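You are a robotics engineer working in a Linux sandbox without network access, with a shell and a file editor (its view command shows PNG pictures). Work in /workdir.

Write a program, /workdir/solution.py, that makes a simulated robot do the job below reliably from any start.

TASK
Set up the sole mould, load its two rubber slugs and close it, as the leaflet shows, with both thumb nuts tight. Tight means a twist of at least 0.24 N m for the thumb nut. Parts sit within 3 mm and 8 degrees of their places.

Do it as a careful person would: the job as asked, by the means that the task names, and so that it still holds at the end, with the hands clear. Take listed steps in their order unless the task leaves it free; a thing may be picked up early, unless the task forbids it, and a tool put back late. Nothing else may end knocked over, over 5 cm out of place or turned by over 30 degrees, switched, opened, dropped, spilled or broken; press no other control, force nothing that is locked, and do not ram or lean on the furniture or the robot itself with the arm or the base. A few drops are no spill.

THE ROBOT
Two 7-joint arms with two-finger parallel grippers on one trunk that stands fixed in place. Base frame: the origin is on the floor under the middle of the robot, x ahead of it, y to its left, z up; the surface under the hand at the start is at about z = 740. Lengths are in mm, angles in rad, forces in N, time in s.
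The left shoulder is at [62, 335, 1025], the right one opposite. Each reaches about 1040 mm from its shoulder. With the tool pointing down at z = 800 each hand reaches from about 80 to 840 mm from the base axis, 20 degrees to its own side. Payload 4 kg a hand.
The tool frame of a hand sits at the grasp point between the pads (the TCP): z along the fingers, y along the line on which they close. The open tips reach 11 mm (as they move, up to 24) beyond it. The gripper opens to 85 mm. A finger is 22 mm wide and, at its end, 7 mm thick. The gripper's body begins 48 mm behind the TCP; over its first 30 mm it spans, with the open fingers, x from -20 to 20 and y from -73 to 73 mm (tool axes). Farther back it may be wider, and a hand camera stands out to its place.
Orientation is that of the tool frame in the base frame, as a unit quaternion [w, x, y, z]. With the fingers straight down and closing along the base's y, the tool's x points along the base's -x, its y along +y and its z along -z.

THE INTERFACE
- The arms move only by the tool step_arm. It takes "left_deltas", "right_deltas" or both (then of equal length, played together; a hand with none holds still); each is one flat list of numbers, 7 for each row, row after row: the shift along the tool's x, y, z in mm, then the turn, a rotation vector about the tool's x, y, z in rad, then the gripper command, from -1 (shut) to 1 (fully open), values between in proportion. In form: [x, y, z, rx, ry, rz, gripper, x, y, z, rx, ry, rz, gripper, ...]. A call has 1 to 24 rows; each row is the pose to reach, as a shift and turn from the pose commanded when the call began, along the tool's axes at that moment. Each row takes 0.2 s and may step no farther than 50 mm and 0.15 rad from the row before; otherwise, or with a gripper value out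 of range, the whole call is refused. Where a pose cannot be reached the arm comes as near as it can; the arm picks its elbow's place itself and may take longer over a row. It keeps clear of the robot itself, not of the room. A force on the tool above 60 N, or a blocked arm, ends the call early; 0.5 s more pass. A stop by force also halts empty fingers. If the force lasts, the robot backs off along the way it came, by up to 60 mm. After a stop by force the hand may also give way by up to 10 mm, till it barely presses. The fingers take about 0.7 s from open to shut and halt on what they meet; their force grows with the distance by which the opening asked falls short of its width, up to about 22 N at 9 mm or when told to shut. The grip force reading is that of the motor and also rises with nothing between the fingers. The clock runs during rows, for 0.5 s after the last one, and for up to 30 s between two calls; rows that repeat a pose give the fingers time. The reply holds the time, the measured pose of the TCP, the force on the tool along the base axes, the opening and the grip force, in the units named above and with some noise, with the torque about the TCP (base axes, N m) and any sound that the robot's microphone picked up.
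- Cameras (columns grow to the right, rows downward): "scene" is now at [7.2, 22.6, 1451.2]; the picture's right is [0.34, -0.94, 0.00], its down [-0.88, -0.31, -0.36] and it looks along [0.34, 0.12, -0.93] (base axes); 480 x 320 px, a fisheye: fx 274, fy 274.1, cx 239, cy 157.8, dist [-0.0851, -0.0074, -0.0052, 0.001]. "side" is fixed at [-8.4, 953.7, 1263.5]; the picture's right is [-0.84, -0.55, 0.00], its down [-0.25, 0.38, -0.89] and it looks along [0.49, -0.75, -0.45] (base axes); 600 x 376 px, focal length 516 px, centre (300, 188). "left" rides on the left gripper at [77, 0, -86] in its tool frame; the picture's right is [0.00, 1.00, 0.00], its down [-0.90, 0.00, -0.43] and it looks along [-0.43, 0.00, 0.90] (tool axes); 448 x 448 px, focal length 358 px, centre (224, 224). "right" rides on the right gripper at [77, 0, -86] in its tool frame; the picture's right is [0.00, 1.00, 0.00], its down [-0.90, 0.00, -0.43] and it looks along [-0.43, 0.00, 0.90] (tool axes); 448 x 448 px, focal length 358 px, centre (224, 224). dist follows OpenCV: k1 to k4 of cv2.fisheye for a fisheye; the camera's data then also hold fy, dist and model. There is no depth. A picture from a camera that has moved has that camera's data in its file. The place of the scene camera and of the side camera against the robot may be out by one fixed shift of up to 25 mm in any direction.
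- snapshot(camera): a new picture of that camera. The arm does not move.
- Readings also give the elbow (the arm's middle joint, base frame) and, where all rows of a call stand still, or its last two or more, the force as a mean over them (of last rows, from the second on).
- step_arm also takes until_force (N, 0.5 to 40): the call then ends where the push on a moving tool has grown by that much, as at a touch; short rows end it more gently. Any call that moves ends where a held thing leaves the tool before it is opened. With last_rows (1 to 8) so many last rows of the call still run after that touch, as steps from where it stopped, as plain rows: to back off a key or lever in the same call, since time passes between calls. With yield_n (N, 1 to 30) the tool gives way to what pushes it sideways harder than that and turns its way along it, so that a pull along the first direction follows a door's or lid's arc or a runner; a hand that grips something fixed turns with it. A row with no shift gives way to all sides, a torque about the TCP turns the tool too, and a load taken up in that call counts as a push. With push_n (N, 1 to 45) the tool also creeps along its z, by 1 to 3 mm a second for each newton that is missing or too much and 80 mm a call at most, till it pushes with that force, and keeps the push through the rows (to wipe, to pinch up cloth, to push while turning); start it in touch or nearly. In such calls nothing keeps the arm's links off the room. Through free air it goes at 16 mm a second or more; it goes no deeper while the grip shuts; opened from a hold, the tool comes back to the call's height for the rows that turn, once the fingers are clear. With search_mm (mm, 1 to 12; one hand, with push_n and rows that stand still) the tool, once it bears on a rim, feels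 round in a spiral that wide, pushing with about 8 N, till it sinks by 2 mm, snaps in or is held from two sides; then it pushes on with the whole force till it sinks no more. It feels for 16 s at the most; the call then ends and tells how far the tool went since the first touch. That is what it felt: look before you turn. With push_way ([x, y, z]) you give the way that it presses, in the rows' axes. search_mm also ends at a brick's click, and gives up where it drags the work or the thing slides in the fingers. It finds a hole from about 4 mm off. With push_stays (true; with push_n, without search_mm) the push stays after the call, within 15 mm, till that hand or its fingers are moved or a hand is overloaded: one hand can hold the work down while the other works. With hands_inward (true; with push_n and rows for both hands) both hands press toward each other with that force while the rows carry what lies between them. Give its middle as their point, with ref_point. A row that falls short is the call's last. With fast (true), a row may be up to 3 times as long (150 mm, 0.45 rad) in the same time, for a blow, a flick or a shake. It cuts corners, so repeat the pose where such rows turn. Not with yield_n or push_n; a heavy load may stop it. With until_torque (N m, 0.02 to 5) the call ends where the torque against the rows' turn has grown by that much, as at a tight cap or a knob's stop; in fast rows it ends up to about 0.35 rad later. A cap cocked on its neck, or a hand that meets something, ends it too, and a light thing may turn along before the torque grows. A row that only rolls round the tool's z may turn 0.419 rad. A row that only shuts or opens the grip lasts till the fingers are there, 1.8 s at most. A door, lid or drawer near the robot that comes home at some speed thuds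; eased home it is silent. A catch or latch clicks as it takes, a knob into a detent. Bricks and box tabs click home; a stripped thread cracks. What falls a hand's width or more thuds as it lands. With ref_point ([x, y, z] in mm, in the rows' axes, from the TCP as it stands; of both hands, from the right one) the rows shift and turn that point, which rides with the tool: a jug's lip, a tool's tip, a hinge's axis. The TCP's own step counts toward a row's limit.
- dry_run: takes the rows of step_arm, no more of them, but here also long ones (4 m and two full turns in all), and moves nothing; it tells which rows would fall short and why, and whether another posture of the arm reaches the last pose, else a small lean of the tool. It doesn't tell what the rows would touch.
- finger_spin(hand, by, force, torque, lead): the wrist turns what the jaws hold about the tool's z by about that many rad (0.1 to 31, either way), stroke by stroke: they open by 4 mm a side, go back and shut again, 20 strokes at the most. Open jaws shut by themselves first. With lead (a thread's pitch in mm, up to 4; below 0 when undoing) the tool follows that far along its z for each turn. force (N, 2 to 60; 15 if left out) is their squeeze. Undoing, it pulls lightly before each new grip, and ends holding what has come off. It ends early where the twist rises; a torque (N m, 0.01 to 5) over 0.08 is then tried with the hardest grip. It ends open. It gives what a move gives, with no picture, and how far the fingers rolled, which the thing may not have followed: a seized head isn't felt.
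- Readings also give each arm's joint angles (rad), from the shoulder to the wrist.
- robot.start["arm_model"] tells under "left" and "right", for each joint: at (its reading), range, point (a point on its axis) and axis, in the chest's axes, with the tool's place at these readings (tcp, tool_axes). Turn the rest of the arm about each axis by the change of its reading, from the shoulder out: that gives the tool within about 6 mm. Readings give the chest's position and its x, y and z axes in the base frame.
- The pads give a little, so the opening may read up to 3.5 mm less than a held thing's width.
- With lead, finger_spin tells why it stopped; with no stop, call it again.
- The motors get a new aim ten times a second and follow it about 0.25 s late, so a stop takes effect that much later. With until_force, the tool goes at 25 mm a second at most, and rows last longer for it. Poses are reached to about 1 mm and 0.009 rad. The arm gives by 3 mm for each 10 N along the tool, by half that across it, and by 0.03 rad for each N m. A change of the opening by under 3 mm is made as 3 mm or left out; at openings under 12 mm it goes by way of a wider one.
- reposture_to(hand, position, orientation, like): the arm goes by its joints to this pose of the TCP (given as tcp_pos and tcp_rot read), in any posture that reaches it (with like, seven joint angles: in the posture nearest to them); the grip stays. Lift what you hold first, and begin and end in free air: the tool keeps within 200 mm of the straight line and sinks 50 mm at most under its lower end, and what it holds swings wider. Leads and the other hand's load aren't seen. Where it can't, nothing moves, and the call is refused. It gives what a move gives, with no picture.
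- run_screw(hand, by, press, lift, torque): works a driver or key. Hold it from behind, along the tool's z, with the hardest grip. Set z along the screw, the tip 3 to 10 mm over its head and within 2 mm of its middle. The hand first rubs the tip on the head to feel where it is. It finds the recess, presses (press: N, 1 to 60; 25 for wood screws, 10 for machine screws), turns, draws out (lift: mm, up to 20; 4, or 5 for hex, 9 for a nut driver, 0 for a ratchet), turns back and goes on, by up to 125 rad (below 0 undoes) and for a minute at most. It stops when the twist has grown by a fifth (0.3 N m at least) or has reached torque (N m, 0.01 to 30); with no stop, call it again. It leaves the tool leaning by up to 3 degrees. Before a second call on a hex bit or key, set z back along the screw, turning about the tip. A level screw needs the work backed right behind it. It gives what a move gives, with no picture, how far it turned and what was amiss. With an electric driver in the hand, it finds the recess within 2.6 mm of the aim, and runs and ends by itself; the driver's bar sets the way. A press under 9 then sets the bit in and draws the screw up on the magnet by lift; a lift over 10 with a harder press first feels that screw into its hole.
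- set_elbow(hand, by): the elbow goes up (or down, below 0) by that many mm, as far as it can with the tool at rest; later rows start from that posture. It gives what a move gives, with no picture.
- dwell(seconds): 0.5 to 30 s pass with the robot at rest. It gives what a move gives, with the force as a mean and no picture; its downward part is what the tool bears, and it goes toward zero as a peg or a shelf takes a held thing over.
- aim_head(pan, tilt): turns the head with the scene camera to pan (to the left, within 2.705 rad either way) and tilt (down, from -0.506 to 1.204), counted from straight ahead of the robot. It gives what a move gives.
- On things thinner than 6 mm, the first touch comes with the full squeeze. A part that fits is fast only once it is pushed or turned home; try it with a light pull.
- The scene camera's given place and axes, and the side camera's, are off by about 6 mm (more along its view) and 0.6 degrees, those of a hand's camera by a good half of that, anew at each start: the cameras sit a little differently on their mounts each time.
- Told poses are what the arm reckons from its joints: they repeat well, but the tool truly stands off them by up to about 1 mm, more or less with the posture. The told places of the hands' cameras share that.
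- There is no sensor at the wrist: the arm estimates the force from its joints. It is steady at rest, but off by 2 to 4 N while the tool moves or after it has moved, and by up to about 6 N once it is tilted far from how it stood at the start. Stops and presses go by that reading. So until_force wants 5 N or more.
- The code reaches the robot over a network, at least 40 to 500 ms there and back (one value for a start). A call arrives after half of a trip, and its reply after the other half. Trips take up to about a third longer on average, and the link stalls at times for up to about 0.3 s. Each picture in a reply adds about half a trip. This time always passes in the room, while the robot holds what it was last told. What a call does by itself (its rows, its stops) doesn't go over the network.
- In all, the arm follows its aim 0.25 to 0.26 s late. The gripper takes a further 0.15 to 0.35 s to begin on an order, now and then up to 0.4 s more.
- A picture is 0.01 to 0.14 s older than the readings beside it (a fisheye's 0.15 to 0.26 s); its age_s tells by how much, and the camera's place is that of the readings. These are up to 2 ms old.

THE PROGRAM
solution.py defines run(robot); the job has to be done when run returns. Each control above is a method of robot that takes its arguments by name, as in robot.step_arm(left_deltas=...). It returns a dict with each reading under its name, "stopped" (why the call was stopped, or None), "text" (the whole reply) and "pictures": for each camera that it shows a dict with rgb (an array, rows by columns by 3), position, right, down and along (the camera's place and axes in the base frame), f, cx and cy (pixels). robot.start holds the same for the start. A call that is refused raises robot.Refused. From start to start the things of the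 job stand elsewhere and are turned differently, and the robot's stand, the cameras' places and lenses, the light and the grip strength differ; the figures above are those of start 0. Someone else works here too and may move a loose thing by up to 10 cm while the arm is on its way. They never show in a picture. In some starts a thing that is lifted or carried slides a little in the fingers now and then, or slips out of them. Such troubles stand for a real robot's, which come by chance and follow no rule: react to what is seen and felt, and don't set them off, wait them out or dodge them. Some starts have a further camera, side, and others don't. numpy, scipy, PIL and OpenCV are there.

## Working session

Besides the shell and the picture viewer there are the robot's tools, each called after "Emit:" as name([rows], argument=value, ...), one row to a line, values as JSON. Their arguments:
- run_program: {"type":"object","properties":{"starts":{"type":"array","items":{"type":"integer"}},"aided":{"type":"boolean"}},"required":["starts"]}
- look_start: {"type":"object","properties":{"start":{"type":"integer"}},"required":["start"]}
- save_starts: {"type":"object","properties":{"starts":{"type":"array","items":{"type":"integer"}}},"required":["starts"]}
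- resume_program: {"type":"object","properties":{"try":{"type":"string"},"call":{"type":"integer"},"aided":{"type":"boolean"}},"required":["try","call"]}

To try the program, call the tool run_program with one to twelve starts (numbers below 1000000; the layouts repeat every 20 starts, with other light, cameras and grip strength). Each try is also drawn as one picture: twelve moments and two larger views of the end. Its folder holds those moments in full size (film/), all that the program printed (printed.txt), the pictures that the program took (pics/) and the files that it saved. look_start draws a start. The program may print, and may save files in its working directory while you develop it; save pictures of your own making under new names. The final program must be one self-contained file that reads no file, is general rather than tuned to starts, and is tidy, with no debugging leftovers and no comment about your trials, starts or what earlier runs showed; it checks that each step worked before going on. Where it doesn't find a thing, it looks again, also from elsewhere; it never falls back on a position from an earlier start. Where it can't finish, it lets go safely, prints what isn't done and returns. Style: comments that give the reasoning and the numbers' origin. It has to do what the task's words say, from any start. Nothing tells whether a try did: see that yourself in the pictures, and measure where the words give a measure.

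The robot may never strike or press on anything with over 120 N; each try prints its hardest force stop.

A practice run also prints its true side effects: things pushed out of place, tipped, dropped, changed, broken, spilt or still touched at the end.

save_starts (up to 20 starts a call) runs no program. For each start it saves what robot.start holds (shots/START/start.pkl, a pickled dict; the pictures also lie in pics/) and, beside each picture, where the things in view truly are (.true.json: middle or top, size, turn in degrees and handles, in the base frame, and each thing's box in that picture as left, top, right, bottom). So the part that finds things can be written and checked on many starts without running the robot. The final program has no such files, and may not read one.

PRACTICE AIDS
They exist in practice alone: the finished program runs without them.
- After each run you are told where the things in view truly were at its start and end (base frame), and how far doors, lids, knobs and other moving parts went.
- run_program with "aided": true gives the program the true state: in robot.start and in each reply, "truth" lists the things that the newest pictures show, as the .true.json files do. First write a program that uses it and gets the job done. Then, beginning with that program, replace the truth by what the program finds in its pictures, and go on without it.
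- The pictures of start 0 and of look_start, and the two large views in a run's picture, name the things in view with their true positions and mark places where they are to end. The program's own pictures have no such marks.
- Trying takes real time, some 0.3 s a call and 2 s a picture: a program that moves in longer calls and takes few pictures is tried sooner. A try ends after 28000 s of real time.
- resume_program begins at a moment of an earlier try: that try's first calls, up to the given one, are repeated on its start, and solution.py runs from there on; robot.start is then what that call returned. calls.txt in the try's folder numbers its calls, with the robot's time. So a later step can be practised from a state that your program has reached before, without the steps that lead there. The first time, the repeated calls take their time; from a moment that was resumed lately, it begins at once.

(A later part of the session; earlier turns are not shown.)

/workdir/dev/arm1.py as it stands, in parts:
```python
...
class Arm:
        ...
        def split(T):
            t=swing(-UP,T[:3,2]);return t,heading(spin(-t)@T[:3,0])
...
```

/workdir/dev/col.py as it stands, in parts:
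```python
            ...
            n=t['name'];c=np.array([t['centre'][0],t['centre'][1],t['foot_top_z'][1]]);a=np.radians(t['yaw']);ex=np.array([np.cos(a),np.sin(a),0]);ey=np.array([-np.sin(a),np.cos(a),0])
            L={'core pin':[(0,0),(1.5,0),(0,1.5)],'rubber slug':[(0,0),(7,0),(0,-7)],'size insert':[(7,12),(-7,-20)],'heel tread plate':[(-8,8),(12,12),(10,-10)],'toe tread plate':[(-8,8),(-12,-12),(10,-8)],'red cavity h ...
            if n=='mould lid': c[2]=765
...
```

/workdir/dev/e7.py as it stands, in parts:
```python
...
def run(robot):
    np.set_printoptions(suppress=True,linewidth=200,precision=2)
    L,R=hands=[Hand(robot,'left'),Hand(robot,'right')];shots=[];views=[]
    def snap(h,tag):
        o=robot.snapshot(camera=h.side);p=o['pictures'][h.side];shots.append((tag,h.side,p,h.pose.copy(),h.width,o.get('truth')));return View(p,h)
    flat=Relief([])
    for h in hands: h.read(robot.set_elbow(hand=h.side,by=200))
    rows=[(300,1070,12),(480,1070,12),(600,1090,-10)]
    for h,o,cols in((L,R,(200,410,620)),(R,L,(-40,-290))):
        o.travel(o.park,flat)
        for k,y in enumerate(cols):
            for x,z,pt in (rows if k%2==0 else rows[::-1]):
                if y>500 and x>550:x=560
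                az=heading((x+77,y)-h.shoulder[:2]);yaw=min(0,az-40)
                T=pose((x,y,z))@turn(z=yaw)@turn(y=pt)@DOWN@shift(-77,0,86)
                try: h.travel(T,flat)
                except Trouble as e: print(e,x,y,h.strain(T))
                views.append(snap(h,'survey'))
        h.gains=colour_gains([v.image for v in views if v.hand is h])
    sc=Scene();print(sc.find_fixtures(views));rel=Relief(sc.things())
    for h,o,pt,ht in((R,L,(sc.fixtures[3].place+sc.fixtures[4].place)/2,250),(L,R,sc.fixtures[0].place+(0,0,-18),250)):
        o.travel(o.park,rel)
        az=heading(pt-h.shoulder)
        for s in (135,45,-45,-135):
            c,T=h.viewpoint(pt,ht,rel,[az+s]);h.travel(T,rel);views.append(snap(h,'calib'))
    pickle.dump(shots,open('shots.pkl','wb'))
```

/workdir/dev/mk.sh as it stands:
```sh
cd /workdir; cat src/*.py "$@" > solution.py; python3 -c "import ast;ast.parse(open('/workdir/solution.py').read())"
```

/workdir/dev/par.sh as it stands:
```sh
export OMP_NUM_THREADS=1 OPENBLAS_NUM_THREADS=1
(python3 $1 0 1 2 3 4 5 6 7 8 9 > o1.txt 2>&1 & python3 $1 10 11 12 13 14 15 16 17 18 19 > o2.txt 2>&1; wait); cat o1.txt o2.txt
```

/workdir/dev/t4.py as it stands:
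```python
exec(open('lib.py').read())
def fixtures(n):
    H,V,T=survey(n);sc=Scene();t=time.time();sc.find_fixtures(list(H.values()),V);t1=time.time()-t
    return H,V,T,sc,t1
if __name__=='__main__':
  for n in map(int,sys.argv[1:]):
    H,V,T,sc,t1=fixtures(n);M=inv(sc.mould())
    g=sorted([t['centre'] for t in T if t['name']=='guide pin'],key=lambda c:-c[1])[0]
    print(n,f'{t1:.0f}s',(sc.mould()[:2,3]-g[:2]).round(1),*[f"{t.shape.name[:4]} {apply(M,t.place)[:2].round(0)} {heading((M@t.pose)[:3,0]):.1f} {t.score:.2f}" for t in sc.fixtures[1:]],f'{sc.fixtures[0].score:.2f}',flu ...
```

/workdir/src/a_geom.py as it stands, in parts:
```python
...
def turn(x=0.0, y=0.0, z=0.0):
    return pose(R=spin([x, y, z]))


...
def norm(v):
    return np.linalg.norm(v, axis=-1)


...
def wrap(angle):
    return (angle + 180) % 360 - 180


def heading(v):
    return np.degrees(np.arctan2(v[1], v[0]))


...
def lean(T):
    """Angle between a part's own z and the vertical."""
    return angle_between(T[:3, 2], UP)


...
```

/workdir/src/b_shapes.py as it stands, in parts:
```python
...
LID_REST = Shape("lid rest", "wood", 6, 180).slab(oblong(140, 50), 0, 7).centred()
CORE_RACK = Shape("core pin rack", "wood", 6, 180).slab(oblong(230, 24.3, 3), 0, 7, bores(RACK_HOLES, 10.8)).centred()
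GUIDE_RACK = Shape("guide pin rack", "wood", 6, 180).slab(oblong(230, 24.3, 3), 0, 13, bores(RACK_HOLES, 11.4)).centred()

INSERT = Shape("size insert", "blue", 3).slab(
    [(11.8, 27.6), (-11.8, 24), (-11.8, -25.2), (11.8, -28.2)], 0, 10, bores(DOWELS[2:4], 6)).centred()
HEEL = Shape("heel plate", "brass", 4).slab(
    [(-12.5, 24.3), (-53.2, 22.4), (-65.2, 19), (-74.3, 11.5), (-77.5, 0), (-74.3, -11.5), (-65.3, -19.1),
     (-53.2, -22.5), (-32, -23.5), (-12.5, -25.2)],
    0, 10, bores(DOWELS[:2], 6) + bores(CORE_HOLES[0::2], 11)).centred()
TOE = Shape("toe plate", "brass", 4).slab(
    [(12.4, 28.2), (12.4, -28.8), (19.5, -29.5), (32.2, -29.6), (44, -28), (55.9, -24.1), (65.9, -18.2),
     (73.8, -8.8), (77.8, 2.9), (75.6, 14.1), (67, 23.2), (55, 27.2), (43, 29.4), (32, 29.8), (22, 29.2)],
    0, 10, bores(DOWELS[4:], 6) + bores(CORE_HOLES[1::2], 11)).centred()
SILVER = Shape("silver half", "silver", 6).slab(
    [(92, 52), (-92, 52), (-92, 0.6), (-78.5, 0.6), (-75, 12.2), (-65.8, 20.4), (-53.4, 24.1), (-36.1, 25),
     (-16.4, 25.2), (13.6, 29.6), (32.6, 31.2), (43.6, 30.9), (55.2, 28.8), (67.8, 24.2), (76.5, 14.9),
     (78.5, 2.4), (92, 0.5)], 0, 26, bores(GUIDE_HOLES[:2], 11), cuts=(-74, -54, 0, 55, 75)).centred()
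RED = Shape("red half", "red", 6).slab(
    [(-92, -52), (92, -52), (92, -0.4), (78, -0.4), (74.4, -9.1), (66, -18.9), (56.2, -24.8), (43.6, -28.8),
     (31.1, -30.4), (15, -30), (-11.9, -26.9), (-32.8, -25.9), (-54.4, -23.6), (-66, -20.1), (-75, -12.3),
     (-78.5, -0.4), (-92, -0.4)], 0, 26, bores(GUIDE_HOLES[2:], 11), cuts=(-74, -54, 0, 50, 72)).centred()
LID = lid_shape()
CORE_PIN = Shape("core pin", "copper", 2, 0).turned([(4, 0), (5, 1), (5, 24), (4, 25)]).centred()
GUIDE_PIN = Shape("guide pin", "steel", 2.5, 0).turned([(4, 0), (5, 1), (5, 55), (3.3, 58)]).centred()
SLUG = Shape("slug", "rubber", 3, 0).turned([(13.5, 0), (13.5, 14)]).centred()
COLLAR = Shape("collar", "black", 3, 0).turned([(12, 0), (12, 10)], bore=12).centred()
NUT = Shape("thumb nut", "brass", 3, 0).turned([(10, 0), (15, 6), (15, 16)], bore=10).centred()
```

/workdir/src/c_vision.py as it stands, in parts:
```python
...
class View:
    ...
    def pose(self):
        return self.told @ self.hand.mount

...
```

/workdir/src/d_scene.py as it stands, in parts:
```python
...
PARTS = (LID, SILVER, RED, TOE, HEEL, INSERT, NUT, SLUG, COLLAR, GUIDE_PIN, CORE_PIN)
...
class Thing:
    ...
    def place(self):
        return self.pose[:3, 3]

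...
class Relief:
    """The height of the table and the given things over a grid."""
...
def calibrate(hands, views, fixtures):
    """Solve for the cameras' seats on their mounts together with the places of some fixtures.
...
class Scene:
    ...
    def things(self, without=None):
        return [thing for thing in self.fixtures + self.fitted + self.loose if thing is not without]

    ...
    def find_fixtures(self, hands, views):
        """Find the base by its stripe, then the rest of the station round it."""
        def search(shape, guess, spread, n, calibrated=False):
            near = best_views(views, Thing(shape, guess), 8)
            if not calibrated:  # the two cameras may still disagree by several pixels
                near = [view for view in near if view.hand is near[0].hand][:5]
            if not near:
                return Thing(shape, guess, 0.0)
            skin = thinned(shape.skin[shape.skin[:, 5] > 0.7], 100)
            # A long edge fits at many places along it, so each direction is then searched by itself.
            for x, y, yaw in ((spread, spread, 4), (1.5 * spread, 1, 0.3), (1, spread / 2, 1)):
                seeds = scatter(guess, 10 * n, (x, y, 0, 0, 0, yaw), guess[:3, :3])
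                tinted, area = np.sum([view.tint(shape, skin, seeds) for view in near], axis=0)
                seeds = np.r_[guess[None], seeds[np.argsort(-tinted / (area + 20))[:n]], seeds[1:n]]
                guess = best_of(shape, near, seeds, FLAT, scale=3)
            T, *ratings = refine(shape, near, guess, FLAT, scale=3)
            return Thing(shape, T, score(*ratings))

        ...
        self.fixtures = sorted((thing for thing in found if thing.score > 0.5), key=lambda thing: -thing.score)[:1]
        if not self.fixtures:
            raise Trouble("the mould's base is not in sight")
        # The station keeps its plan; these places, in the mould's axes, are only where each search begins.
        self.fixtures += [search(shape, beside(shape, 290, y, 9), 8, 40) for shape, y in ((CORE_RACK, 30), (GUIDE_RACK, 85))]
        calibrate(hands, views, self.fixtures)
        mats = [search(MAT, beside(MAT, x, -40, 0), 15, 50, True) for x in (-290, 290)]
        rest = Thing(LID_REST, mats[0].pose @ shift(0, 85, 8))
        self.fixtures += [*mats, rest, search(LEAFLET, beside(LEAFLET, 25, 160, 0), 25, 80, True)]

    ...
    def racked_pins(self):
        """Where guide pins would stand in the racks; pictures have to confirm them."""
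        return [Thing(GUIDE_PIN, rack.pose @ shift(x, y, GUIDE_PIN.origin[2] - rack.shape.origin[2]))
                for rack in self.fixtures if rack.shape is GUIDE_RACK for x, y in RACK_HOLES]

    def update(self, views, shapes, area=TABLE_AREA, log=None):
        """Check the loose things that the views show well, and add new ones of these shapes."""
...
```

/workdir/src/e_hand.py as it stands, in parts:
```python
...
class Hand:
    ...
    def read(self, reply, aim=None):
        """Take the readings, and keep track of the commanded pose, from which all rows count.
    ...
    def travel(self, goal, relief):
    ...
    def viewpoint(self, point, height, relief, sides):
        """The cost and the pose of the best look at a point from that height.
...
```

```bash
cd /workdir; sed -i 's/(1.5 \* spread, 1, 0.3)/(2.4 * spread, 1, 0.3)/; s/25, 300, True/25, 100, True/; s/25, 80, True/25, 100, True/' src/d_scene.py; cd dev; cat > t10.py <<'EOF'
exec(open('t4.py').read().split("if __name__")[0])
NM={'core pin':CORE_PIN,'guide pin':GUIDE_PIN,'heel tread plate':HEEL,'toe tread plate':TOE,'size insert':INSERT,'rubber slug':SLUG,'red cavity half':RED,'silver cavity half':SILVER,'mould lid':LID}
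def report(n,sc,T,log):
    out=[];used=set()
    for t in T:
        sh=NM[t['name']];c=[x for x in log if x.shape is sh and norm(x.place-t['centre'])<25]
        if not c: out.append(f"MISS {sh.name}{t['centre']}");continue
        x=max(c,key=lambda x:x.score);used|={id(y) for y in c};d=x.place-t['centre'];tl=lean(x.pose);tl=min(tl,180-tl)
        dy=wrap(heading(x.pose[:3,0])-t['yaw']) if sh.repeats else 0
        if sh is LID: dy=wrap(2*dy)/2
        if x.score<0.6 or norm(d)>2.2 or abs(tl-t['tilt'])>3 or abs(dy)>2.5: out.append(f"{sh.name} s{x.score:.2f} d{d.round(0)} t{tl:.0f}/{t['tilt']} y{dy:.0f}")
    for sh in (NUT,COLLAR): out.append(sh.name+':'+','.join(f"{x.score:.2f}(t{lean(x.pose):.0f})" for x in log if x.shape is sh and x.score>0.35))
    out+=[f"FALSE {x.shape.name}{x.place.round(0)} {x.score:.2f}" for x in log if id(x) not in used and x.shape not in(NUT,COLLAR) and x.score>0.4]
    return ' | '.join(out)
if __name__=='__main__':
  for n in map(int,sys.argv[1:]):
    H,V,T,sc,t1=fixtures(n);log=[];t=time.time();sc.loose=sc.racked_pins();sc.update(V,PARTS,log=log)
    print(n,f'{time.time()-t:.0f}s',report(n,sc,T,log),flush=True)
    pickle.dump(([(t.shape.name,t.pose,t.score) for t in sc.fixtures],[(t.shape.name,t.pose,t.score) for t in sc.loose],{k:h.mount for k,h in H.items()}),open(f'scene{n}.pkl','wb'))
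EOF
time sh par.sh t10.py
```

```text
Traceback (most recent call last):
  File "/workdir/dev/t10.py", line 18, in <module>
    print(n,f'{time.time()-t:.0f}s',report(n,sc,T,log),flush=True)
                                    ~~~~~~^^^^^^^^^^^^
  File "/workdir/dev/t10.py", line 6, in report
    sh=NM[t['name']];c=[x for x in log if x.shape is sh and norm(x.place-t['centre'])<25]
       ~~^^^^^^^^^^^
KeyError: 'clamp collar'
Traceback (most recent call last):
  File "/workdir/dev/t10.py", line 18, in <module>
    print(n,f'{time.time()-t:.0f}s',report(n,sc,T,log),flush=True)
                                    ~~~~~~^^^^^^^^^^^^
  File "/workdir/dev/t10.py", line 6, in report
    sh=NM[t['name']];c=[x for x in log if x.shape is sh and norm(x.place-t['centre'])<25]
       ~~^^^^^^^^^^^
KeyError: 'clamp collar'
real	0m16.677s
user	0m32.312s
sys	0m0.765s
```

```bash
cd /workdir/dev; python3 - <<'EOF'
s=open('t10.py').read()
s=s.replace("'mould lid':LID}","'mould lid':LID,'clamp collar':COLLAR,'thumb nut':NUT}").replace("sh=NM[t['name']];","sh=NM.get(t['name'])\n        if sh is None: out.append(t['name']);continue\n        ")
s=s.replace("    for sh in (NUT,COLLAR): out.append(sh.name+':'+','.join(f\"{x.score:.2f}(t{lean(x.pose):.0f})\" for x in log if x.shape is sh and x.score>0.35))\n","").replace(" and x.shape not in(NUT,COLLAR)","").replace("{t['centre']}\")","{np.round(t['centre'])}\")")
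open('t10.py','w').write(s)
EOF
time sh par.sh t10.py
```

```text
0 10s guide pin s0.77 d[-3. -2. -0.] t0/0 y0 | guide pin s0.78 d[-3. -2. -0.] t0/0 y0 | guide pin s0.74 d[-3. -2. -0.] t0/0 y0 | guide pin s0.73 d[-2. -2. -0.] t0/0 y0 | core pin s0.69 d[-1.  2. 10.] t11/0 y0 | core pin s0.75 d[-2. -2.  0.] t0/0 y0 | core pin s0.70 d[-3. -2.  0.] t0/0 y0 | core pin s0.64 d[-2. -5. -9.] t0/0 y0 | heel plate s0.72 d[-1. -1. -2.] t1/0 y-0 | size insert s0.88 d[-2. -2. -0.] t0/0 y-0 | toe plate s0.87 d[-2. -2. -0.] t0/0 y0 | slug s0.73 d[ 0. -0. -2.] t4/0 y0 | slug s0.68 d[-3. -0. -3.] t2/0 y0 | collar s0.94 d[-3. -2.  0.] t0/0 y0 | FALSE silver half[ 853. -521.  749.] 0.49 | FALSE silver half[ 852. -520.  764.] 0.43 | FALSE silver half[ 856. -569.  766.] 0.41 | FALSE thumb nut[ 532. -250.  746.] 0.91 | FALSE thumb nut[295. 284. 748.] 0.88 | FALSE thumb nut[ 467. -154.  764.] 0.55 | FALSE collar[ 374. -269.  751.] 0.95 | FALSE collar[ 869. -583.  752.] 0.59 | FALSE collar[ 244. -237.  749.] 0.41 | FALSE guide pin[156. 369. 740.] 0.47 | FALSE guide pin[158. 167. 745.] 0.47 | FALSE guide pin[215. 346. 745.] 0.42
1 10s guide pin s0.43 d[-2. -4.  0.] t0/0 y0 | guide pin s0.72 d[-1. -4. -0.] t0/0 y0 | guide pin s0.78 d[-1. -4. -0.] t0/0 y0 | guide pin s0.78 d[-1. -4.  0.] t0/0 y0 | core pin s0.70 d[-0. -1. -9.] t0/0 y0 | core pin s0.85 d[ 0. -4. -2.] t3/0 y0 | core pin s0.76 d[-2. -4.  1.] t0/0 y0 | core pin s0.76 d[-2. -4.  1.] t0/0 y0 | MISS heel plate[364.  62. 754.] | MISS size insert[460.  35. 754.] | toe plate s0.84 d[-1. -4. -1.] t1/0 y-0 | slug s0.75 d[-0.  3. -2.] t15/0 y0 | slug s0.75 d[-2.  2.  1.] t4/0 y0 | red half s0.95 d[-1.  3. -0.] t0/0 y-0 | silver half s0.86 d[-1.  3. -0.] t0/0 y-0 | lid s0.88 d[-1.  3. -0.] t0/0 y-0 | collar s0.94 d[-1. -3.  6.] t4/0 y0 | collar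 s0.81 d[-1. -4. -0.] t0/0 y0 | thumb nut s0.99 d[-1.  1. -5.] t5/0 y0 | FALSE silver half[ 885. -597.  753.] 0.62 | FALSE silver half[ 849. -494.  753.] 0.54 | FALSE thumb nut[ 343. -208.  748.] 0.91 | FALSE thumb nut[434. -82. 762.] 0.69 | FALSE thumb nut[458. -84. 760.] 0.56 | FALSE toe plate[363.  65. 750.] 0.46 | FALSE thumb nut[347.  63. 756.] 0.40 | FALSE thumb nut[344.  64. 760.] 0.40 | FALSE collar[ 893. -577.  784.] 0.77 | FALSE collar[197. 349. 757.] 0.74 | FALSE collar[ 205. -266.  756.] 0.73 | FALSE collar[ 668. -527.  752.] 0.73 | FALSE collar[182. 216. 752.] 0.53 | FALSE guide pin[191. 190. 748.] 0.52 | FALSE guide pin[221. 346. 745.] 0.49 | FALSE guide pin[156. 173. 740.] 0.46 | FALSE guide pin[215. 204. 745.] 0.43
2 10s guide pin s0.56 d[-1. -4. -0.] t0/0 y0 | guide pin s0.66 d[-1. -4.  0.] t0/0 y0 | guide pin s0.73 d[-1. -4. -0.] t0/0 y0 | guide pin s0.70 d[-1. -4. -0.] t0/0 y0 | core pin s0.73 d[-1. -3. -3.] t3/0 y0 | core pin s0.76 d[-1. -4. -1.] t1/0 y0 | core pin s0.79 d[-1. -4.  0.] t0/0 y0 | heel plate s0.74 d[-0. -4. -0.] t0/0 y-0 | size insert s0.94 d[-1. -4. -1.] t4/0 y-0 | toe plate s0.84 d[-1. -4. -0.] t0/0 y0 | slug s0.66 d[ 1. -1. -0.] t5/0 y0 | slug s0.76 d[  1.   1. -14.] t18/0 y0 | silver half s0.81 d[ 4.  0. -2.] t9/0 y-0 | MISS collar[ 498. -242.  745.] | thumb nut s0.99 d[-2. -4. -4.] t5/0 y0 | FALSE silver half[ 818. -560.  753.] 0.57 | FALSE thumb nut[ 598. -151.  747.] 0.80 | FALSE thumb nut[389. -14. 769.] 0.65 | FALSE thumb nut[383.  22. 765.] 0.52 | FALSE collar[199. 311. 749.] 0.92 | FALSE collar[285. 280. 745.] 0.89 | FALSE collar[200. 197. 753.] 0.80 | FALSE collar[164.  73. 755.] 0.78 | FALSE collar[ 784. -515.  778.] 0.72 | FALSE collar[201. 342. 752.] 0.67 | FALSE collar[195. 172. 743.] 0.44 | FALSE guide pin[ 817. -520.  745.]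 0.70 | FALSE guide pin[192. 190. 745.] 0.65 | FALSE guide pin[160. 166. 745.] 0.49
3 10s core pin s0.81 d[ 2. -1. -2.] t4/0 y0 | heel plate s0.93 d[ 2. -1. -0.] t0/0 y-0 | slug s0.70 d[ 4. -1. -4.] t3/0 y0 | slug s0.97 d[  4.   0. -20.] t4/0 y0 | silver half s0.89 d[ 2.  0. -0.] t0/0 y-1 | FALSE thumb nut[ 457. -444.  748.] 0.93 | FALSE thumb nut[331.  62. 747.] 0.89 | FALSE thumb nut[ 436. -282.  760.] 0.70 | FALSE thumb nut[ 446. -323.  776.] 0.65 | FALSE thumb nut[ 462. -157.  764.] 0.43 | FALSE collar[ 350. -182.  754.] 0.87 | FALSE collar[958. 156. 752.] 0.74 | FALSE collar[ 249. -228.  754.] 0.72 | FALSE collar[248. -75. 752.] 0.67 | FALSE collar[251. -61. 753.] 0.65 | FALSE collar[203. 202. 751.] 0.49 | FALSE guide pin[224. 348. 746.] 0.53 | FALSE guide pin[161. 159. 745.] 0.51 | FALSE guide pin[196. 188. 750.] 0.50 | FALSE guide pin[218. 202. 745.] 0.43
4 10s guide pin s0.63 d[2. 1. 0.] t0/0 y0 | guide pin s0.72 d[ 3.  1. -0.] t0/0 y0 | guide pin s0.72 d[ 3.  1. -0.] t0/0 y0 | guide pin s0.71 d[2. 1. 0.] t0/0 y0 | core pin s0.87 d[ 5.  1. -2.] t3/0 y0 | core pin s0.72 d[ 5.  2. -7.] t1/0 y0 | core pin s0.67 d[2. 2. 0.] t0/0 y0 | core pin s0.70 d[2. 2. 0.] t0/0 y0 | heel plate s0.98 d[ 2. -3. -0.] t0/0 y-0 | size insert s0.83 d[ 3.  1. -1.] t2/0 y0 | toe plate s0.82 d[ 3.  1. -0.] t0/0 y0 | slug s0.66 d[ 2. -0.  2.] t14/0 y0 | slug s0.64 d[ 3.  1. -3.] t17/0 y0 | red half s0.86 d[ 4. -1.  1.] t5/0 y1 | silver half s0.92 d[ 2. -1.  1.] t0/0 y0 | lid s0.88 d[ 2. -2.  1.] t0/0 y0 | FALSE thumb nut[322. -67. 757.] 1.00 | FALSE thumb nut[ 407. -383.  747.] 0.84 | FALSE thumb nut[342. 186. 756.] 0.54 | FALSE thumb nut[ 452. -275.  763.] 0.54 | FALSE thumb nut[ 459. -231.  765.] 0.51 | FALSE collar[163. 175. 752.] 0.83 | FALSE collar[ 313. -146.  754.] 0.79 | FALSE collar[250.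 -50. 753.] 0.73 | FALSE collar[ 773. -525.  754.] 0.71 | FALSE collar[203. 200. 751.] 0.70 | FALSE collar[ 791. -536.  752.] 0.50 | FALSE collar[165.  78. 756.] 0.50 | FALSE collar[212. 346. 751.] 0.48 | FALSE guide pin[224. 345. 745.] 0.52 | FALSE guide pin[768. 781. 749.] 0.44 | FALSE guide pin[159. 144. 741.] 0.43 | FALSE guide pin[161. 140. 745.] 0.41 | FALSE core pin[371. 555. 752.] 0.53
5 10s guide pin s0.73 d[ 4.  3. -0.] t0/0 y0 | guide pin s0.77 d[ 5.  3. -0.] t0/0 y0 | guide pin s0.74 d[ 5.  3. -0.] t0/0 y0 | guide pin s0.71 d[ 4.  3. -0.] t0/0 y0 | core pin s0.59 d[5. 3. 0.] t0/0 y0 | core pin s0.70 d[ 5.  3. -2.] t1/0 y0 | core pin s0.71 d[ 4.  3. -2.] t1/0 y0 | core pin s0.68 d[4. 3. 0.] t0/0 y0 | heel plate s1.00 d[-5.  5. -0.] t0/0 y-0 | size insert s0.82 d[ 4.  3. -2.] t1/0 y-1 | toe plate s0.86 d[ 5.  3. -2.] t2/0 y-1 | slug s0.35 d[5. 4. 5.] t74/0 y0 | slug s0.47 d[  3.   2. -10.] t2/0 y0 | red half s0.77 d[-7.  2. -1.] t4/0 y-0 | silver half s0.73 d[-7.  2.  0.] t0/0 y0 | lid s0.71 d[-6.  3.  0.] t0/0 y0 | FALSE thumb nut[ 411. -419.  746.] 0.89 | FALSE thumb nut[ 243. -201.  748.] 0.79 | FALSE thumb nut[ 346. -291.  769.] 0.76 | FALSE thumb nut[ 360. -270.  770.] 0.73 | FALSE slug[ 257. -260.  731.] 0.94 | FALSE collar[ 507. -436.  739.] 0.93 | FALSE collar[157. 180. 754.] 0.83 | FALSE collar[ 203. -226.  752.] 0.81 | FALSE collar[194. 199. 754.] 0.78 | FALSE collar[194.  82. 753.] 0.70 | FALSE collar[203. -84. 745.] 0.63 | FALSE collar[ 202. -255.  749.] 0.61 | FALSE collar[204. -60. 748.] 0.57 | FALSE collar[157.  72. 755.] 0.50 | FALSE collar[205.  12. 750.] 0.48 | FALSE collar[291. -22. 745.] 0.46 | FALSE guide pin[184. 186. 740.] 0.55 | FALSE guide pin[153. 162. 745.] 0.47 | FALSE guide pin[271. 737. 743.] 0.46 | FALSE guide pin[662. 841. 745.]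 0.45 | FALSE guide pin[489. 845. 742.] 0.43
6 11s guide pin s0.31 d[ 3. -2.  0.] t0/0 y0 | guide pin s0.71 d[ 4. -1. -0.] t0/0 y0 | guide pin s0.70 d[ 4. -1. -0.] t0/0 y0 | guide pin s0.76 d[ 4. -1. -0.] t0/0 y0 | core pin s0.79 d[ 6. -1. -9.] t0/0 y0 | core pin s0.84 d[ 5. -1.  0.] t0/0 y0 | core pin s0.77 d[ 3. -1.  0.] t0/0 y0 | core pin s0.77 d[ 4. -1. -1.] t3/0 y0 | heel plate s0.72 d[ 5. -1. -0.] t0/0 y-0 | size insert s0.69 d[ 4. -1. -0.] t0/0 y0 | toe plate s0.86 d[ 5. -1. -2.] t1/0 y-0 | slug s0.72 d[ 1. -1. -3.] t17/0 y0 | slug s0.69 d[ 4. -1. -3.] t10/0 y0 | red half s0.77 d[ 2. -2.  1.] t3/0 y0 | silver half s0.81 d[ 1. -2.  2.] t2/0 y-0 | lid s0.76 d[ 1. -2.  1.] t12/12 y0 | MISS collar[603. 154. 745.] | FALSE silver half[ 887. -589.  751.] 0.63 | FALSE thumb nut[328. 184. 748.] 1.00 | FALSE thumb nut[ 718. -119.  752.] 0.58 | FALSE thumb nut[439. -79. 761.] 0.54 | FALSE thumb nut[458. -80. 764.] 0.53 | FALSE thumb nut[514. 120. 747.] 0.47 | FALSE thumb nut[512. 118. 756.] 0.44 | FALSE thumb nut[716. -92. 753.] 0.41 | FALSE thumb nut[512. 122. 748.] 0.40 | FALSE slug[532. 546. 763.] 0.43 | FALSE slug[532. 526. 765.] 0.42 | FALSE collar[206. 347. 752.] 0.73 | FALSE collar[248. 330. 754.] 0.71 | FALSE collar[164.  86. 756.] 0.71 | FALSE collar[248. -81. 752.] 0.56 | FALSE guide pin[192. 187. 745.] 0.56 | FALSE guide pin[159. 164. 745.] 0.49 | FALSE guide pin[ 251. -241.  745.] 0.48 | FALSE guide pin[217. 202. 745.] 0.45
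7 11s guide pin s0.63 d[2. 3. 0.] t0/0 y0 | guide pin s0.62 d[ 2.  3. -0.] t0/0 y0 | guide pin s0.65 d[ 2.  4. -0.] t0/0 y0 | guide pin s0.63 d[ 2.  3. -0.] t0/0 y0 | core pin s0.57 d[1. 2. 5.] t6/0 y0 | core pin s0.64 d[ 3. -0.  3.] t4/0 y0 | core pin s0.71 d[ 2.  3. -1.] t1/0 y0 | core pin s0.79 d[ 2.  3. -1.] t0/0 y0 | heel plate s0.79 d[ 1.  3. -1.] t0/0 y0 | size insert s0.85 d[ 2.  3. -1.] t2/0 y0 | toe plate s0.80 d[ 2.  3. -1.] t1/0 y0 | slug s0.69 d[ 1.  2. -0.] t0/0 y0 | slug s0.71 d[ 3.  3. -2.] t3/0 y0 | red half s0.89 d[5. 2. 1.] t16/17 y-0 | silver half s0.83 d[ 5.  2. -0.] t0/0 y0 | MISS lid[648. 503. 775.] | FALSE thumb nut[360. 175. 744.] 0.98 | FALSE thumb nut[430. 239. 746.] 0.76 | FALSE thumb nut[395. -59. 763.] 0.71 | FALSE thumb nut[358. 177. 752.] 0.61 | FALSE thumb nut[ 494. -222.  768.] 0.50 | FALSE thumb nut[ 486. -184.  762.] 0.49 | FALSE collar[166.  76. 752.] 0.79 | FALSE collar[ 877. -582.  752.] 0.78 | FALSE collar[204. 350. 752.] 0.74 | FALSE collar[166. 185. 752.] 0.58 | FALSE collar[ 272. -224.  752.] 0.44 | FALSE guide pin[475. 836. 745.] 0.58 | FALSE guide pin[195. 189. 745.] 0.57 | FALSE guide pin[159. 159. 736.] 0.46 | FALSE guide pin[219. 204. 740.] 0.43 | FALSE guide pin[670. 839. 741.] 0.40
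8 11s core pin s0.60 d[ 4.  2. -7.] t2/0 y0 | slug s0.74 d[ 2.  0. -2.] t2/0 y0 | slug s0.82 d[-0.  2. -7.] t9/0 y0 | red half s0.88 d[2. 3. 2.] t2/0 y0 | MISS silver half[363. 397. 762.] | lid s0.80 d[3. 4. 1.] t0/0 y1 | FALSE thumb nut[ 317. -290.  757.] 1.02 | FALSE thumb nut[256. -89. 752.] 0.98 | FALSE thumb nut[ 381. -271.  771.] 0.63 | FALSE toe plate[303.  63. 738.] 0.43 | FALSE thumb nut[ 386. -292.  764.] 0.42 | FALSE collar[ 318. -357.  745.] 0.95 | FALSE collar[202.  29. 753.] 0.92 | FALSE collar[ 202. -258.  750.] 0.89 | FALSE collar[ 204. -234.  757.] 0.83 | FALSE collar[446. -70. 754.] 0.63 | FALSE collar[ 762. -540.  745.] 0.62 | FALSE collar[165. 178. 751.] 0.55 | FALSE collar[166.  77. 754.] 0.50 | FALSE collar[192.  29. 747.] 0.47 | FALSE collar[ 316. -350.  752.] 0.45 | FALSE guide pin[198. -71. 746.] 0.71 | FALSE guide pin[195. 188. 745.] 0.51 | FALSE guide pin[162. 150. 745.] 0.44 | FALSE guide pin[162. 149. 745.] 0.43
9 12s guide pin s0.78 d[ 1.  3. -0.] t0/0 y0 | guide pin s0.76 d[ 1.  3. -0.] t0/0 y0 | guide pin s0.69 d[1. 3. 0.] t0/0 y0 | guide pin s0.72 d[ 2.  3. -0.] t0/0 y0 | core pin s0.89 d[ 2.  3. -8.] t1/0 y0 | core pin s0.57 d[ 1.  3. -4.] t87/90 y0 | core pin s0.74 d[0. 4. 0.] t0/0 y0 | MISS core pin[ 520. -166.  761.] | heel plate s0.75 d[ 2.  3. -0.] t0/0 y-0 | size insert s0.82 d[ 1.  3. -2.] t5/0 y0 | toe plate s0.81 d[ 2.  3. -1.] t0/0 y0 | slug s0.62 d[ 0.  3. -2.] t4/0 y0 | slug s0.73 d[0. 3. 3.] t1/0 y0 | red half s0.87 d[-1.  3. -0.] t0/0 y0 | silver half s0.76 d[-2.  3. -0.] t0/0 y0 | lid s0.77 d[-2.  3. -1.] t7/6 y0 | MISS collar[ 380. -211.  751.] | FALSE thumb nut[ 317. -248.  744.] 0.98 | FALSE thumb nut[371.  -9. 754.] 0.97 | FALSE thumb nut[368. -10. 761.] 0.47 | FALSE heel plate[ 447. -140.  759.] 0.46 | FALSE thumb nut[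 315. -257.  758.] 0.43 | FALSE collar[162.  69. 751.] 0.79 | FALSE collar[390. 107. 745.] 0.79 | FALSE collar[ 248. -240.  749.] 0.68 | FALSE collar[ 739. -455.  754.] 0.68 | FALSE collar[243. -79. 752.] 0.60 | FALSE collar[ 664. -507.  751.] 0.49 | FALSE guide pin[158. 170. 745.] 0.49
10 10s guide pin s0.74 d[-2.  2.  0.] t0/0 y0 | guide pin s0.75 d[-2.  2.  0.] t0/0 y0 | guide pin s0.72 d[-2.  2.  0.] t0/0 y0 | guide pin s0.74 d[-2.  2. -0.] t0/0 y0 | core pin s0.89 d[ 6.  1. -2.] t1/0 y0 | core pin s0.59 d[ 5. -1.  0.] t0/0 y0 | core pin s0.77 d[-3.  2.  0.] t0/0 y0 | core pin s0.78 d[-2.  2.  1.] t0/0 y0 | heel plate s0.57 d[-2.  1. -0.] t0/0 y-0 | size insert s0.71 d[-3.  2. -0.] t0/0 y-0 | toe plate s0.86 d[-2.  2.  0.] t0/0 y0 | slug s0.79 d[  8.  -4. -19.] t5/0 y0 | slug s0.46 d[-1.  2. -7.] t10/0 y0 | red half s0.88 d[5. 2. 0.] t4/0 y-0 | silver half s0.77 d[ 3.  2. -2.] t5/0 y0 | lid s0.81 d[5. 3. 0.] t0/0 y0 | MISS collar[ 354. -217.  749.] | FALSE silver half[569. 513. 751.] 0.47 | FALSE silver half[ 818. -526.  760.] 0.42 | FALSE thumb nut[ 612. -281.  745.] 0.85 | FALSE thumb nut[357. 248. 744.] 0.80 | FALSE thumb nut[ 610. -283.  762.] 0.55 | FALSE thumb nut[ 597. -281.  756.] 0.46 | FALSE collar[168. 185. 756.] 0.85 | FALSE collar[ 371. -121.  754.] 0.80 | FALSE collar[166.  75. 750.] 0.77 | FALSE collar[ 739. -509.  753.] 0.72 | FALSE collar[200. 192. 756.] 0.60 | FALSE collar[ 864. -573.  758.] 0.52 | FALSE collar[220. -92. 747.] 0.40 | FALSE guide pin[164. 158. 745.] 0.48 | FALSE guide pin[164. 153. 746.] 0.42 | FALSE guide pin[ 245. -236.  752.] 0.41
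11 10s core pin s0.43 d[ 3. -3.  0.] t0/0 y0 | core pin s0.66 d[ 2. -2.  4.] t0/0 y0 | core pin s0.70 d[-0. -2. -1.] t1/0 y0 | core pin s0.77 d[-1. -2. -1.] t1/0 y0 | heel plate s0.86 d[ 0. -2. -2.] t1/0 y-1 | size insert s0.88 d[-1. -2. -2.] t7/0 y-0 | toe plate s0.86 d[-1. -2. -1.] t0/0 y0 | slug s0.68 d[ 4. -4. -1.] t7/0 y0 | slug s0.63 d[ 2. -2. -0.] t0/0 y0 | red half s0.77 d[ 4. -3.  1.] t9/5 y-0 | silver half s0.69 d[ 4. -3. -1.] t1/0 y-0 | lid s0.69 d[ 4. -3. -2.] t8/9 y-0 | FALSE silver half[ 848. -514.  754.] 0.46 | FALSE thumb nut[ 480. -319.  746.] 0.92 | FALSE thumb nut[415.  81. 748.] 0.61 | FALSE thumb nut[ 708. -198.  754.] 0.45 | FALSE thumb nut[ 456. -217.  764.] 0.44 | FALSE thumb nut[ 485. -230.  759.] 0.41 | FALSE collar[ 427. -296.  743.] 0.90 | FALSE collar[ 870. -582.  752.] 0.82 | FALSE collar[165. 185. 752.] 0.82 | FALSE collar[168.  77. 757.] 0.80 | FALSE collar[168. 384. 761.] 0.80 | FALSE collar[164. 287. 750.] 0.72 | FALSE collar[205. 490. 751.] 0.70 | FALSE collar[614. 420. 761.] 0.60 | FALSE guide pin[198. 188. 755.] 0.53 | FALSE guide pin[162. 352. 746.] 0.42 | FALSE guide pin[164. 156. 749.] 0.41 | FALSE core pin[620. -86. 766.] 0.42
12 10s guide pin s0.40 d[ 0. -1. -0.] t0/0 y0 | guide pin s0.57 d[ 0. -1. -0.] t0/0 y0 | core pin s0.73 d[-4.  2.  1.] t0/0 y0 | heel plate s0.95 d[ 1. -1. -5.] t6/0 y-0 | size insert s0.78 d[ 0. -1. -3.] t1/0 y-0 | slug s0.70 d[ 0. -1. -2.] t4/0 y0 | slug s0.52 d[-2.  1. -2.] t6/0 y0 | red half s0.81 d[-3.  2.  4.] t7/0 y-0 | silver half s0.74 d[-4.  2.  1.] t1/0 y0 | lid s0.75 d[-4.  2. -0.] t11/11 y0 | MISS collar[ 510. -241.  745.] | collar s0.89 d[-4.  2.  0.] t0/0 y0 | FALSE silver half[ 853. -537.  753.] 0.41 | FALSE thumb nut[ 404. -108.  756.] 0.92 | FALSE thumb nut[ 433. -209.  747.] 0.90 | FALSE thumb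 nut[494. -77. 777.] 0.75 | FALSE thumb nut[484. -79. 766.] 0.66 | FALSE thumb nut[334. -32. 755.] 0.60 | FALSE thumb nut[336. -12. 759.] 0.59 | FALSE collar[160. 385. 756.] 0.85 | FALSE collar[161.  71. 756.] 0.79 | FALSE collar[160. 295. 756.] 0.74 | FALSE collar[157. 111. 747.] 0.68 | FALSE collar[233. 200. 750.] 0.57 | FALSE collar[ 231. -265.  749.] 0.54 | FALSE guide pin[188. 179. 745.] 0.50 | FALSE guide pin[157. 167. 747.] 0.49 | FALSE guide pin[155. 351. 745.] 0.43 | FALSE guide pin[599. 525. 770.] 0.40
13 10s guide pin s0.66 d[-2. -3. -0.] t0/0 y0 | MISS guide pin[ 625. -188.  778.] | guide pin s0.65 d[-2. -3. -0.] t0/0 y0 | guide pin s0.61 d[-3. -3.  0.] t0/0 y0 | core pin s0.68 d[-2. -2.  0.] t0/0 y0 | core pin s0.81 d[-2. -2.  0.] t0/0 y0 | core pin s0.69 d[-3. -3.  1.] t0/0 y0 | MISS core pin[ 570. -316.  761.] | heel plate s0.73 d[-3. -3. -0.] t0/0 y-1 | size insert s0.73 d[-2. -3.  0.] t0/0 y-1 | toe plate s0.81 d[-3. -3.  1.] t0/0 y0 | slug s0.70 d[-4. -2. -2.] t2/0 y0 | slug s0.64 d[-2. -4. -2.] t6/0 y0 | silver half s0.81 d[-2. -2.  2.] t1/0 y1 | lid s0.74 d[-2. -1. -0.] t0/0 y0 | FALSE thumb nut[ 376. -318.  755.] 0.92 | FALSE thumb nut[ 448. -427.  748.] 0.86 | FALSE thumb nut[ 371. -315.  766.] 0.47 | FALSE collar[161. 171. 757.] 0.84 | FALSE collar[160. 376. 753.] 0.82 | FALSE collar[159.  77. 754.] 0.80 | FALSE collar[158. 107. 751.] 0.68 | FALSE collar[370.  24. 744.] 0.51 | FALSE collar[198. 202. 752.] 0.50 | FALSE collar[270. -36. 752.] 0.43 | FALSE collar[195. 455. 751.] 0.41 | FALSE guide pin[155. 136. 745.] 0.55 | FALSE guide pin[214. 346. 743.] 0.44 | FALSE guide pin[213. 202. 745.] 0.44 | FALSE guide pin[156. 300. 745.] 0.42 | FALSE core pin[ 617. -255.  767.] 0.53
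14 10s core pin s0.82 d[ 3.  0. -2.] t1/0 y0 | core pin s0.74 d[ 3. -1. -9.] t0/0 y0 | slug s0.66 d[1. 0. 0.] t7/0 y0 | slug s0.73 d[ 2. -1. -3.] t4/0 y0 | lid s0.72 d[ 4.  1. -4.] t6/7 y-0 | FALSE thumb nut[405. -92. 757.] 0.90 | FALSE thumb nut[ 534. -383.  747.] 0.90 | FALSE thumb nut[ 528. -238.  761.] 0.54 | FALSE thumb nut[ 352. -342.  754.] 0.43 | FALSE thumb nut[ 542. -275.  762.] 0.41 | FALSE collar[ 483. -246.  754.] 0.89 | FALSE collar[ 405. -183.  754.] 0.86 | FALSE collar[ 870. -583.  752.] 0.84 | FALSE collar[163. 293. 756.] 0.78 | FALSE collar[201. 348. 753.] 0.71 | FALSE collar[164.  76. 755.] 0.50 | FALSE collar[203. 202. 754.] 0.49 | FALSE collar[ 765. -536.  754.] 0.46 | FALSE guide pin[159. 164. 743.] 0.48 | FALSE guide pin[217. 203. 744.] 0.46 | FALSE guide pin[ 792. -534.  744.] 0.45 | FALSE guide pin[159.  94. 745.] 0.41
15 10s guide pin s0.65 d[ 3.  1. -0.] t0/0 y0 | guide pin s0.76 d[ 3.  2. -0.] t0/0 y0 | guide pin s0.67 d[ 3.  2. -0.] t0/0 y0 | guide pin s0.70 d[ 3.  2. -0.] t0/0 y0 | core pin s0.53 d[-1. -0.  0.] t0/0 y0 | core pin s0.72 d[ 3.  1. -1.] t89/90 y0 | core pin s0.73 d[ 3.  2. -2.] t2/0 y0 | core pin s0.69 d[ 3.  2. -1.] t3/0 y0 | heel plate s0.89 d[ 3.  0. -4.] t5/0 y0 | size insert s0.84 d[ 3.  1. -1.] t2/0 y-0 | toe plate s0.80 d[ 3.  1. -1.] t1/0 y0 | slug s0.57 d[3. 3. 2.] t10/0 y0 | slug s0.65 d[ 0. -1.  3.] t2/0 y0 | FALSE thumb nut[363. 195. 742.] 0.99 | FALSE thumb nut[ 485. -350.  746.] 0.85 | FALSE thumb nut[ 352. -351.  755.] 0.81 | FALSE thumb nut[ 360. -320.  753.] 0.66 | FALSE thumb nut[ 345. -329.  755.] 0.64 | FALSE thumb nut[ 369. -308.  758.] 0.49 | FALSE thumb nut[ 385. -322.  749.] 0.47 | FALSE collar[ 832. -565.  756.] 0.79 | FALSE collar[163.  73. 756.] 0.78 | FALSE collar[162. 285. 752.] 0.78 | FALSE collar[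 250. -240.  754.] 0.70 | FALSE collar[250. -59. 752.] 0.68 | FALSE collar[319. -39. 754.] 0.64 | FALSE collar[477. -26. 754.] 0.63 | FALSE collar[ 244. -253.  750.] 0.59 | FALSE collar[160. 179. 749.] 0.44 | FALSE collar[194. 492. 752.] 0.42 | FALSE guide pin[224. 202. 766.] 0.51 | FALSE guide pin[158. 162. 745.] 0.48 | FALSE guide pin[163. 365. 754.] 0.47 | FALSE guide pin[218. 347. 749.] 0.44 | FALSE core pin[305. 309. 747.] 0.50 | FALSE core pin[341. 290. 754.] 0.49 | FALSE core pin[300. 304. 749.] 0.44
16 10s MISS core pin[ 520. -166.  761.] | heel plate s0.89 d[ 1. -1. -2.] t5/0 y-1 | slug s0.69 d[ 1. -0. -4.] t11/0 y0 | slug s0.67 d[-0. -3. -4.] t19/0 y0 | collar s0.57 d[ 2. -0.  1.] t89/39 y0 | FALSE silver half[ 831. -539.  756.] 0.45 | FALSE thumb nut[315. 156. 748.] 0.94 | FALSE thumb nut[ 289. -225.  746.] 0.91 | FALSE thumb nut[313.  22. 760.] 0.53 | FALSE thumb nut[ 296. -229.  760.] 0.44 | FALSE thumb nut[336.  10. 764.] 0.43 | FALSE thumb nut[ 291. -240.  756.] 0.41 | FALSE collar[ 862. -571.  752.] 0.75 | FALSE collar[165. 277. 756.] 0.46 | FALSE guide pin[193. 189. 745.] 0.49 | FALSE guide pin[164. 383. 752.] 0.49 | FALSE guide pin[217. 346. 743.] 0.49 | FALSE guide pin[161. 180. 745.] 0.48 | FALSE guide pin[161. 295. 744.] 0.42
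17 10s guide pin s0.22 d[-2. -1.  0.] t0/0 y0 | core pin s0.29 d[ 5. -3.  0.] t0/0 y0 | core pin s0.37 d[ 5. -3.  0.] t0/0 y0 | heel plate s0.96 d[ 4. -3.  0.] t0/0 y0 | slug s0.70 d[ 3. -4. -4.] t18/0 y0 | slug s0.60 d[ 4. -4.  0.] t5/0 y0 | red half s0.77 d[ 4. -3. -0.] t0/0 y-1 | silver half s0.71 d[ 5. -3.  1.] t2/0 y-1 | lid s0.88 d[ 5. -2. -0.] t6/6 y0 | FALSE silver half[ 881. -585.  761.] 0.58 | FALSE thumb nut[322. -18. 757.] 0.66 | FALSE thumb nut[339. 222. 753.] 0.65 | FALSE thumb nut[380.  45. 757.] 0.40 | FALSE collar[300. 160. 748.] 0.95 | FALSE collar[167. 291. 755.] 0.46 | FALSE collar[ 229. -257.  749.] 0.41 | FALSE guide pin[163. 165. 745.] 0.49 | FALSE guide pin[162. 372. 745.] 0.48 | FALSE guide pin[163. 294. 745.] 0.40 | FALSE core pin[405. 338. 750.] 0.54
18 11s guide pin s0.54 d[ 0.  1. -0.] t0/0 y0 | core pin s0.74 d[ 5. -4.  1.] t0/0 y0 | core pin s0.83 d[ 1.  2. -2.] t1/0 y0 | MISS core pin[ 470. -166.  761.] | size insert s0.95 d[ 1.  1. -2.] t8/0 y0 | slug s0.71 d[ 1.  2. -2.] t82/81 y0 | slug s0.55 d[ 1. -0. -0.] t15/0 y0 | red half s0.71 d[ 6. -2. -5.] t1/0 y-0 | silver half s0.68 d[ 5. -2. -2.] t1/0 y0 | lid s0.67 d[ 6. -1.  0.] t0/0 y0 | collar s0.79 d[-0.  2.  1.] t4/0 y0 | thumb nut s0.58 d[ 1.  1. -0.] t0/0 y0 | thumb nut s1.00 d[-0.  2. -0.] t0/0 y0 | FALSE collar[200. -86. 747.] 0.95 | FALSE collar[200. -62. 748.] 0.93 | FALSE collar[167. 192. 753.] 0.84 | FALSE collar[ 825. -560.  752.] 0.82 | FALSE collar[168.  72. 754.] 0.79 | FALSE collar[200. 490. 754.] 0.65 | FALSE collar[199. 306. 751.] 0.57 | FALSE collar[170. 282. 757.] 0.48 | FALSE guide pin[202. 176. 745.] 0.49 | FALSE guide pin[164. 387. 743.] 0.48 | FALSE guide pin[164. 161. 745.] 0.43 | FALSE guide pin[166. 288. 749.] 0.40
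19 12s guide pin s0.75 d[-4. -1. -0.] t0/0 y0 | guide pin s0.77 d[-4. -1. -0.] t0/0 y0 | guide pin s0.76 d[-4. -1.  0.] t0/0 y0 | guide pin s0.71 d[-4. -1. -0.] t0/0 y0 | core pin s0.69 d[-4. -0. -1.] t1/0 y0 | core pin s0.75 d[0. 1. 2.] t1/0 y0 | core pin s0.75 d[-4. -0. -1.] t3/0 y0 | core pin s0.61 d[-4. -1.  0.] t0/0 y0 | heel plate s0.66 d[-2. -1. -4.] t2/0 y-0 | size insert s0.84 d[-4. -1. -3.] t5/0 y0 | toe plate s0.81 d[-3. -0. -0.] t0/0 y0 | slug s0.67 d[-1.  1. -2.] t8/0 y0 | slug s0.64 d[-4. -2. -0.] t8/0 y0 | FALSE thumb nut[329. -30. 751.] 0.67 | FALSE thumb nut[322.  52. 754.] 0.54 | FALSE thumb nut[ 451. -126.  768.] 0.53 | FALSE thumb nut[ 454. -169.  766.] 0.43 | FALSE thumb nut[ 465. -159.  764.] 0.40 | FALSE collar[163. 286. 753.] 0.77 | FALSE collar[ 821. -531.  752.] 0.68 | FALSE collar[ 738. -470.  755.] 0.64 | FALSE collar[ 205. -264.  752.] 0.57 | FALSE collar[277.  19. 745.] 0.57 | FALSE collar[164.  72. 754.] 0.52 | FALSE collar[ 232. -264.  751.] 0.48 | FALSE collar[ 244. -256.  750.] 0.47 | FALSE collar[244. -79. 752.] 0.42 | FALSE guide pin[160. 171. 745.] 0.51 | FALSE guide pin[159. 380. 745.] 0.48 | FALSE guide pin[214. 203. 741.] 0.43 | FALSE guide pin[214. 345. 742.] 0.41 | FALSE core pin[320. 667. 748.] 0.45
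real	2m41.629s
user	5m13.118s
sys	0m1.839s
```

```bash
cd /workdir
python3 - <<'EOF'
s=open('dev/e7.py').read()
s=s.replace("print(sc.find_fixtures(views))","sc.find_fixtures(hands,views)").replace("(sc.fixtures[3].place+sc.fixtures[4].place)/2","(sc.fixtures[1].place+sc.fixtures[2].place)/2")
s=s.replace("    pickle.dump(shots","""    truth={(t['name'],tuple(t['centre'])) for x in shots for t in x[5] or []};done=set()
    calibrate(hands,views,sc.fixtures[:3])
    rel=Relief(sc.things()+[Thing(LID,pose(c)@turn(z=90)) for n,c in truth if 'lid' in n])
    cand=sorted(truth);RANDOM2=np.random.default_rng(int(abs(sc.fixtures[0].place[0])*1000));RANDOM2.shuffle(cand)
    for n,c in cand:
        if n in done or len(done)>=3: continue
        c=np.array(c,float);ht=270 if 'lid' in n else 220 if 'half' in n else 160
        if L.viewpoint(c,ht,rel,[0])[0]>1.5+3.6: continue
        if norm(c[:2]-L.shoulder[:2])>660: continue
        done.add(n);az=heading(c-L.shoulder)
        for s in (60,-60):
            L.travel(L.viewpoint(c,ht,rel,[az+s])[1],rel);snap(L,'close '+n)
    pickle.dump(shots""")
open('dev/e7.py','w').write(s)
EOF
sh dev/mk.sh dev/e7.py
```

```text
(no output)
```

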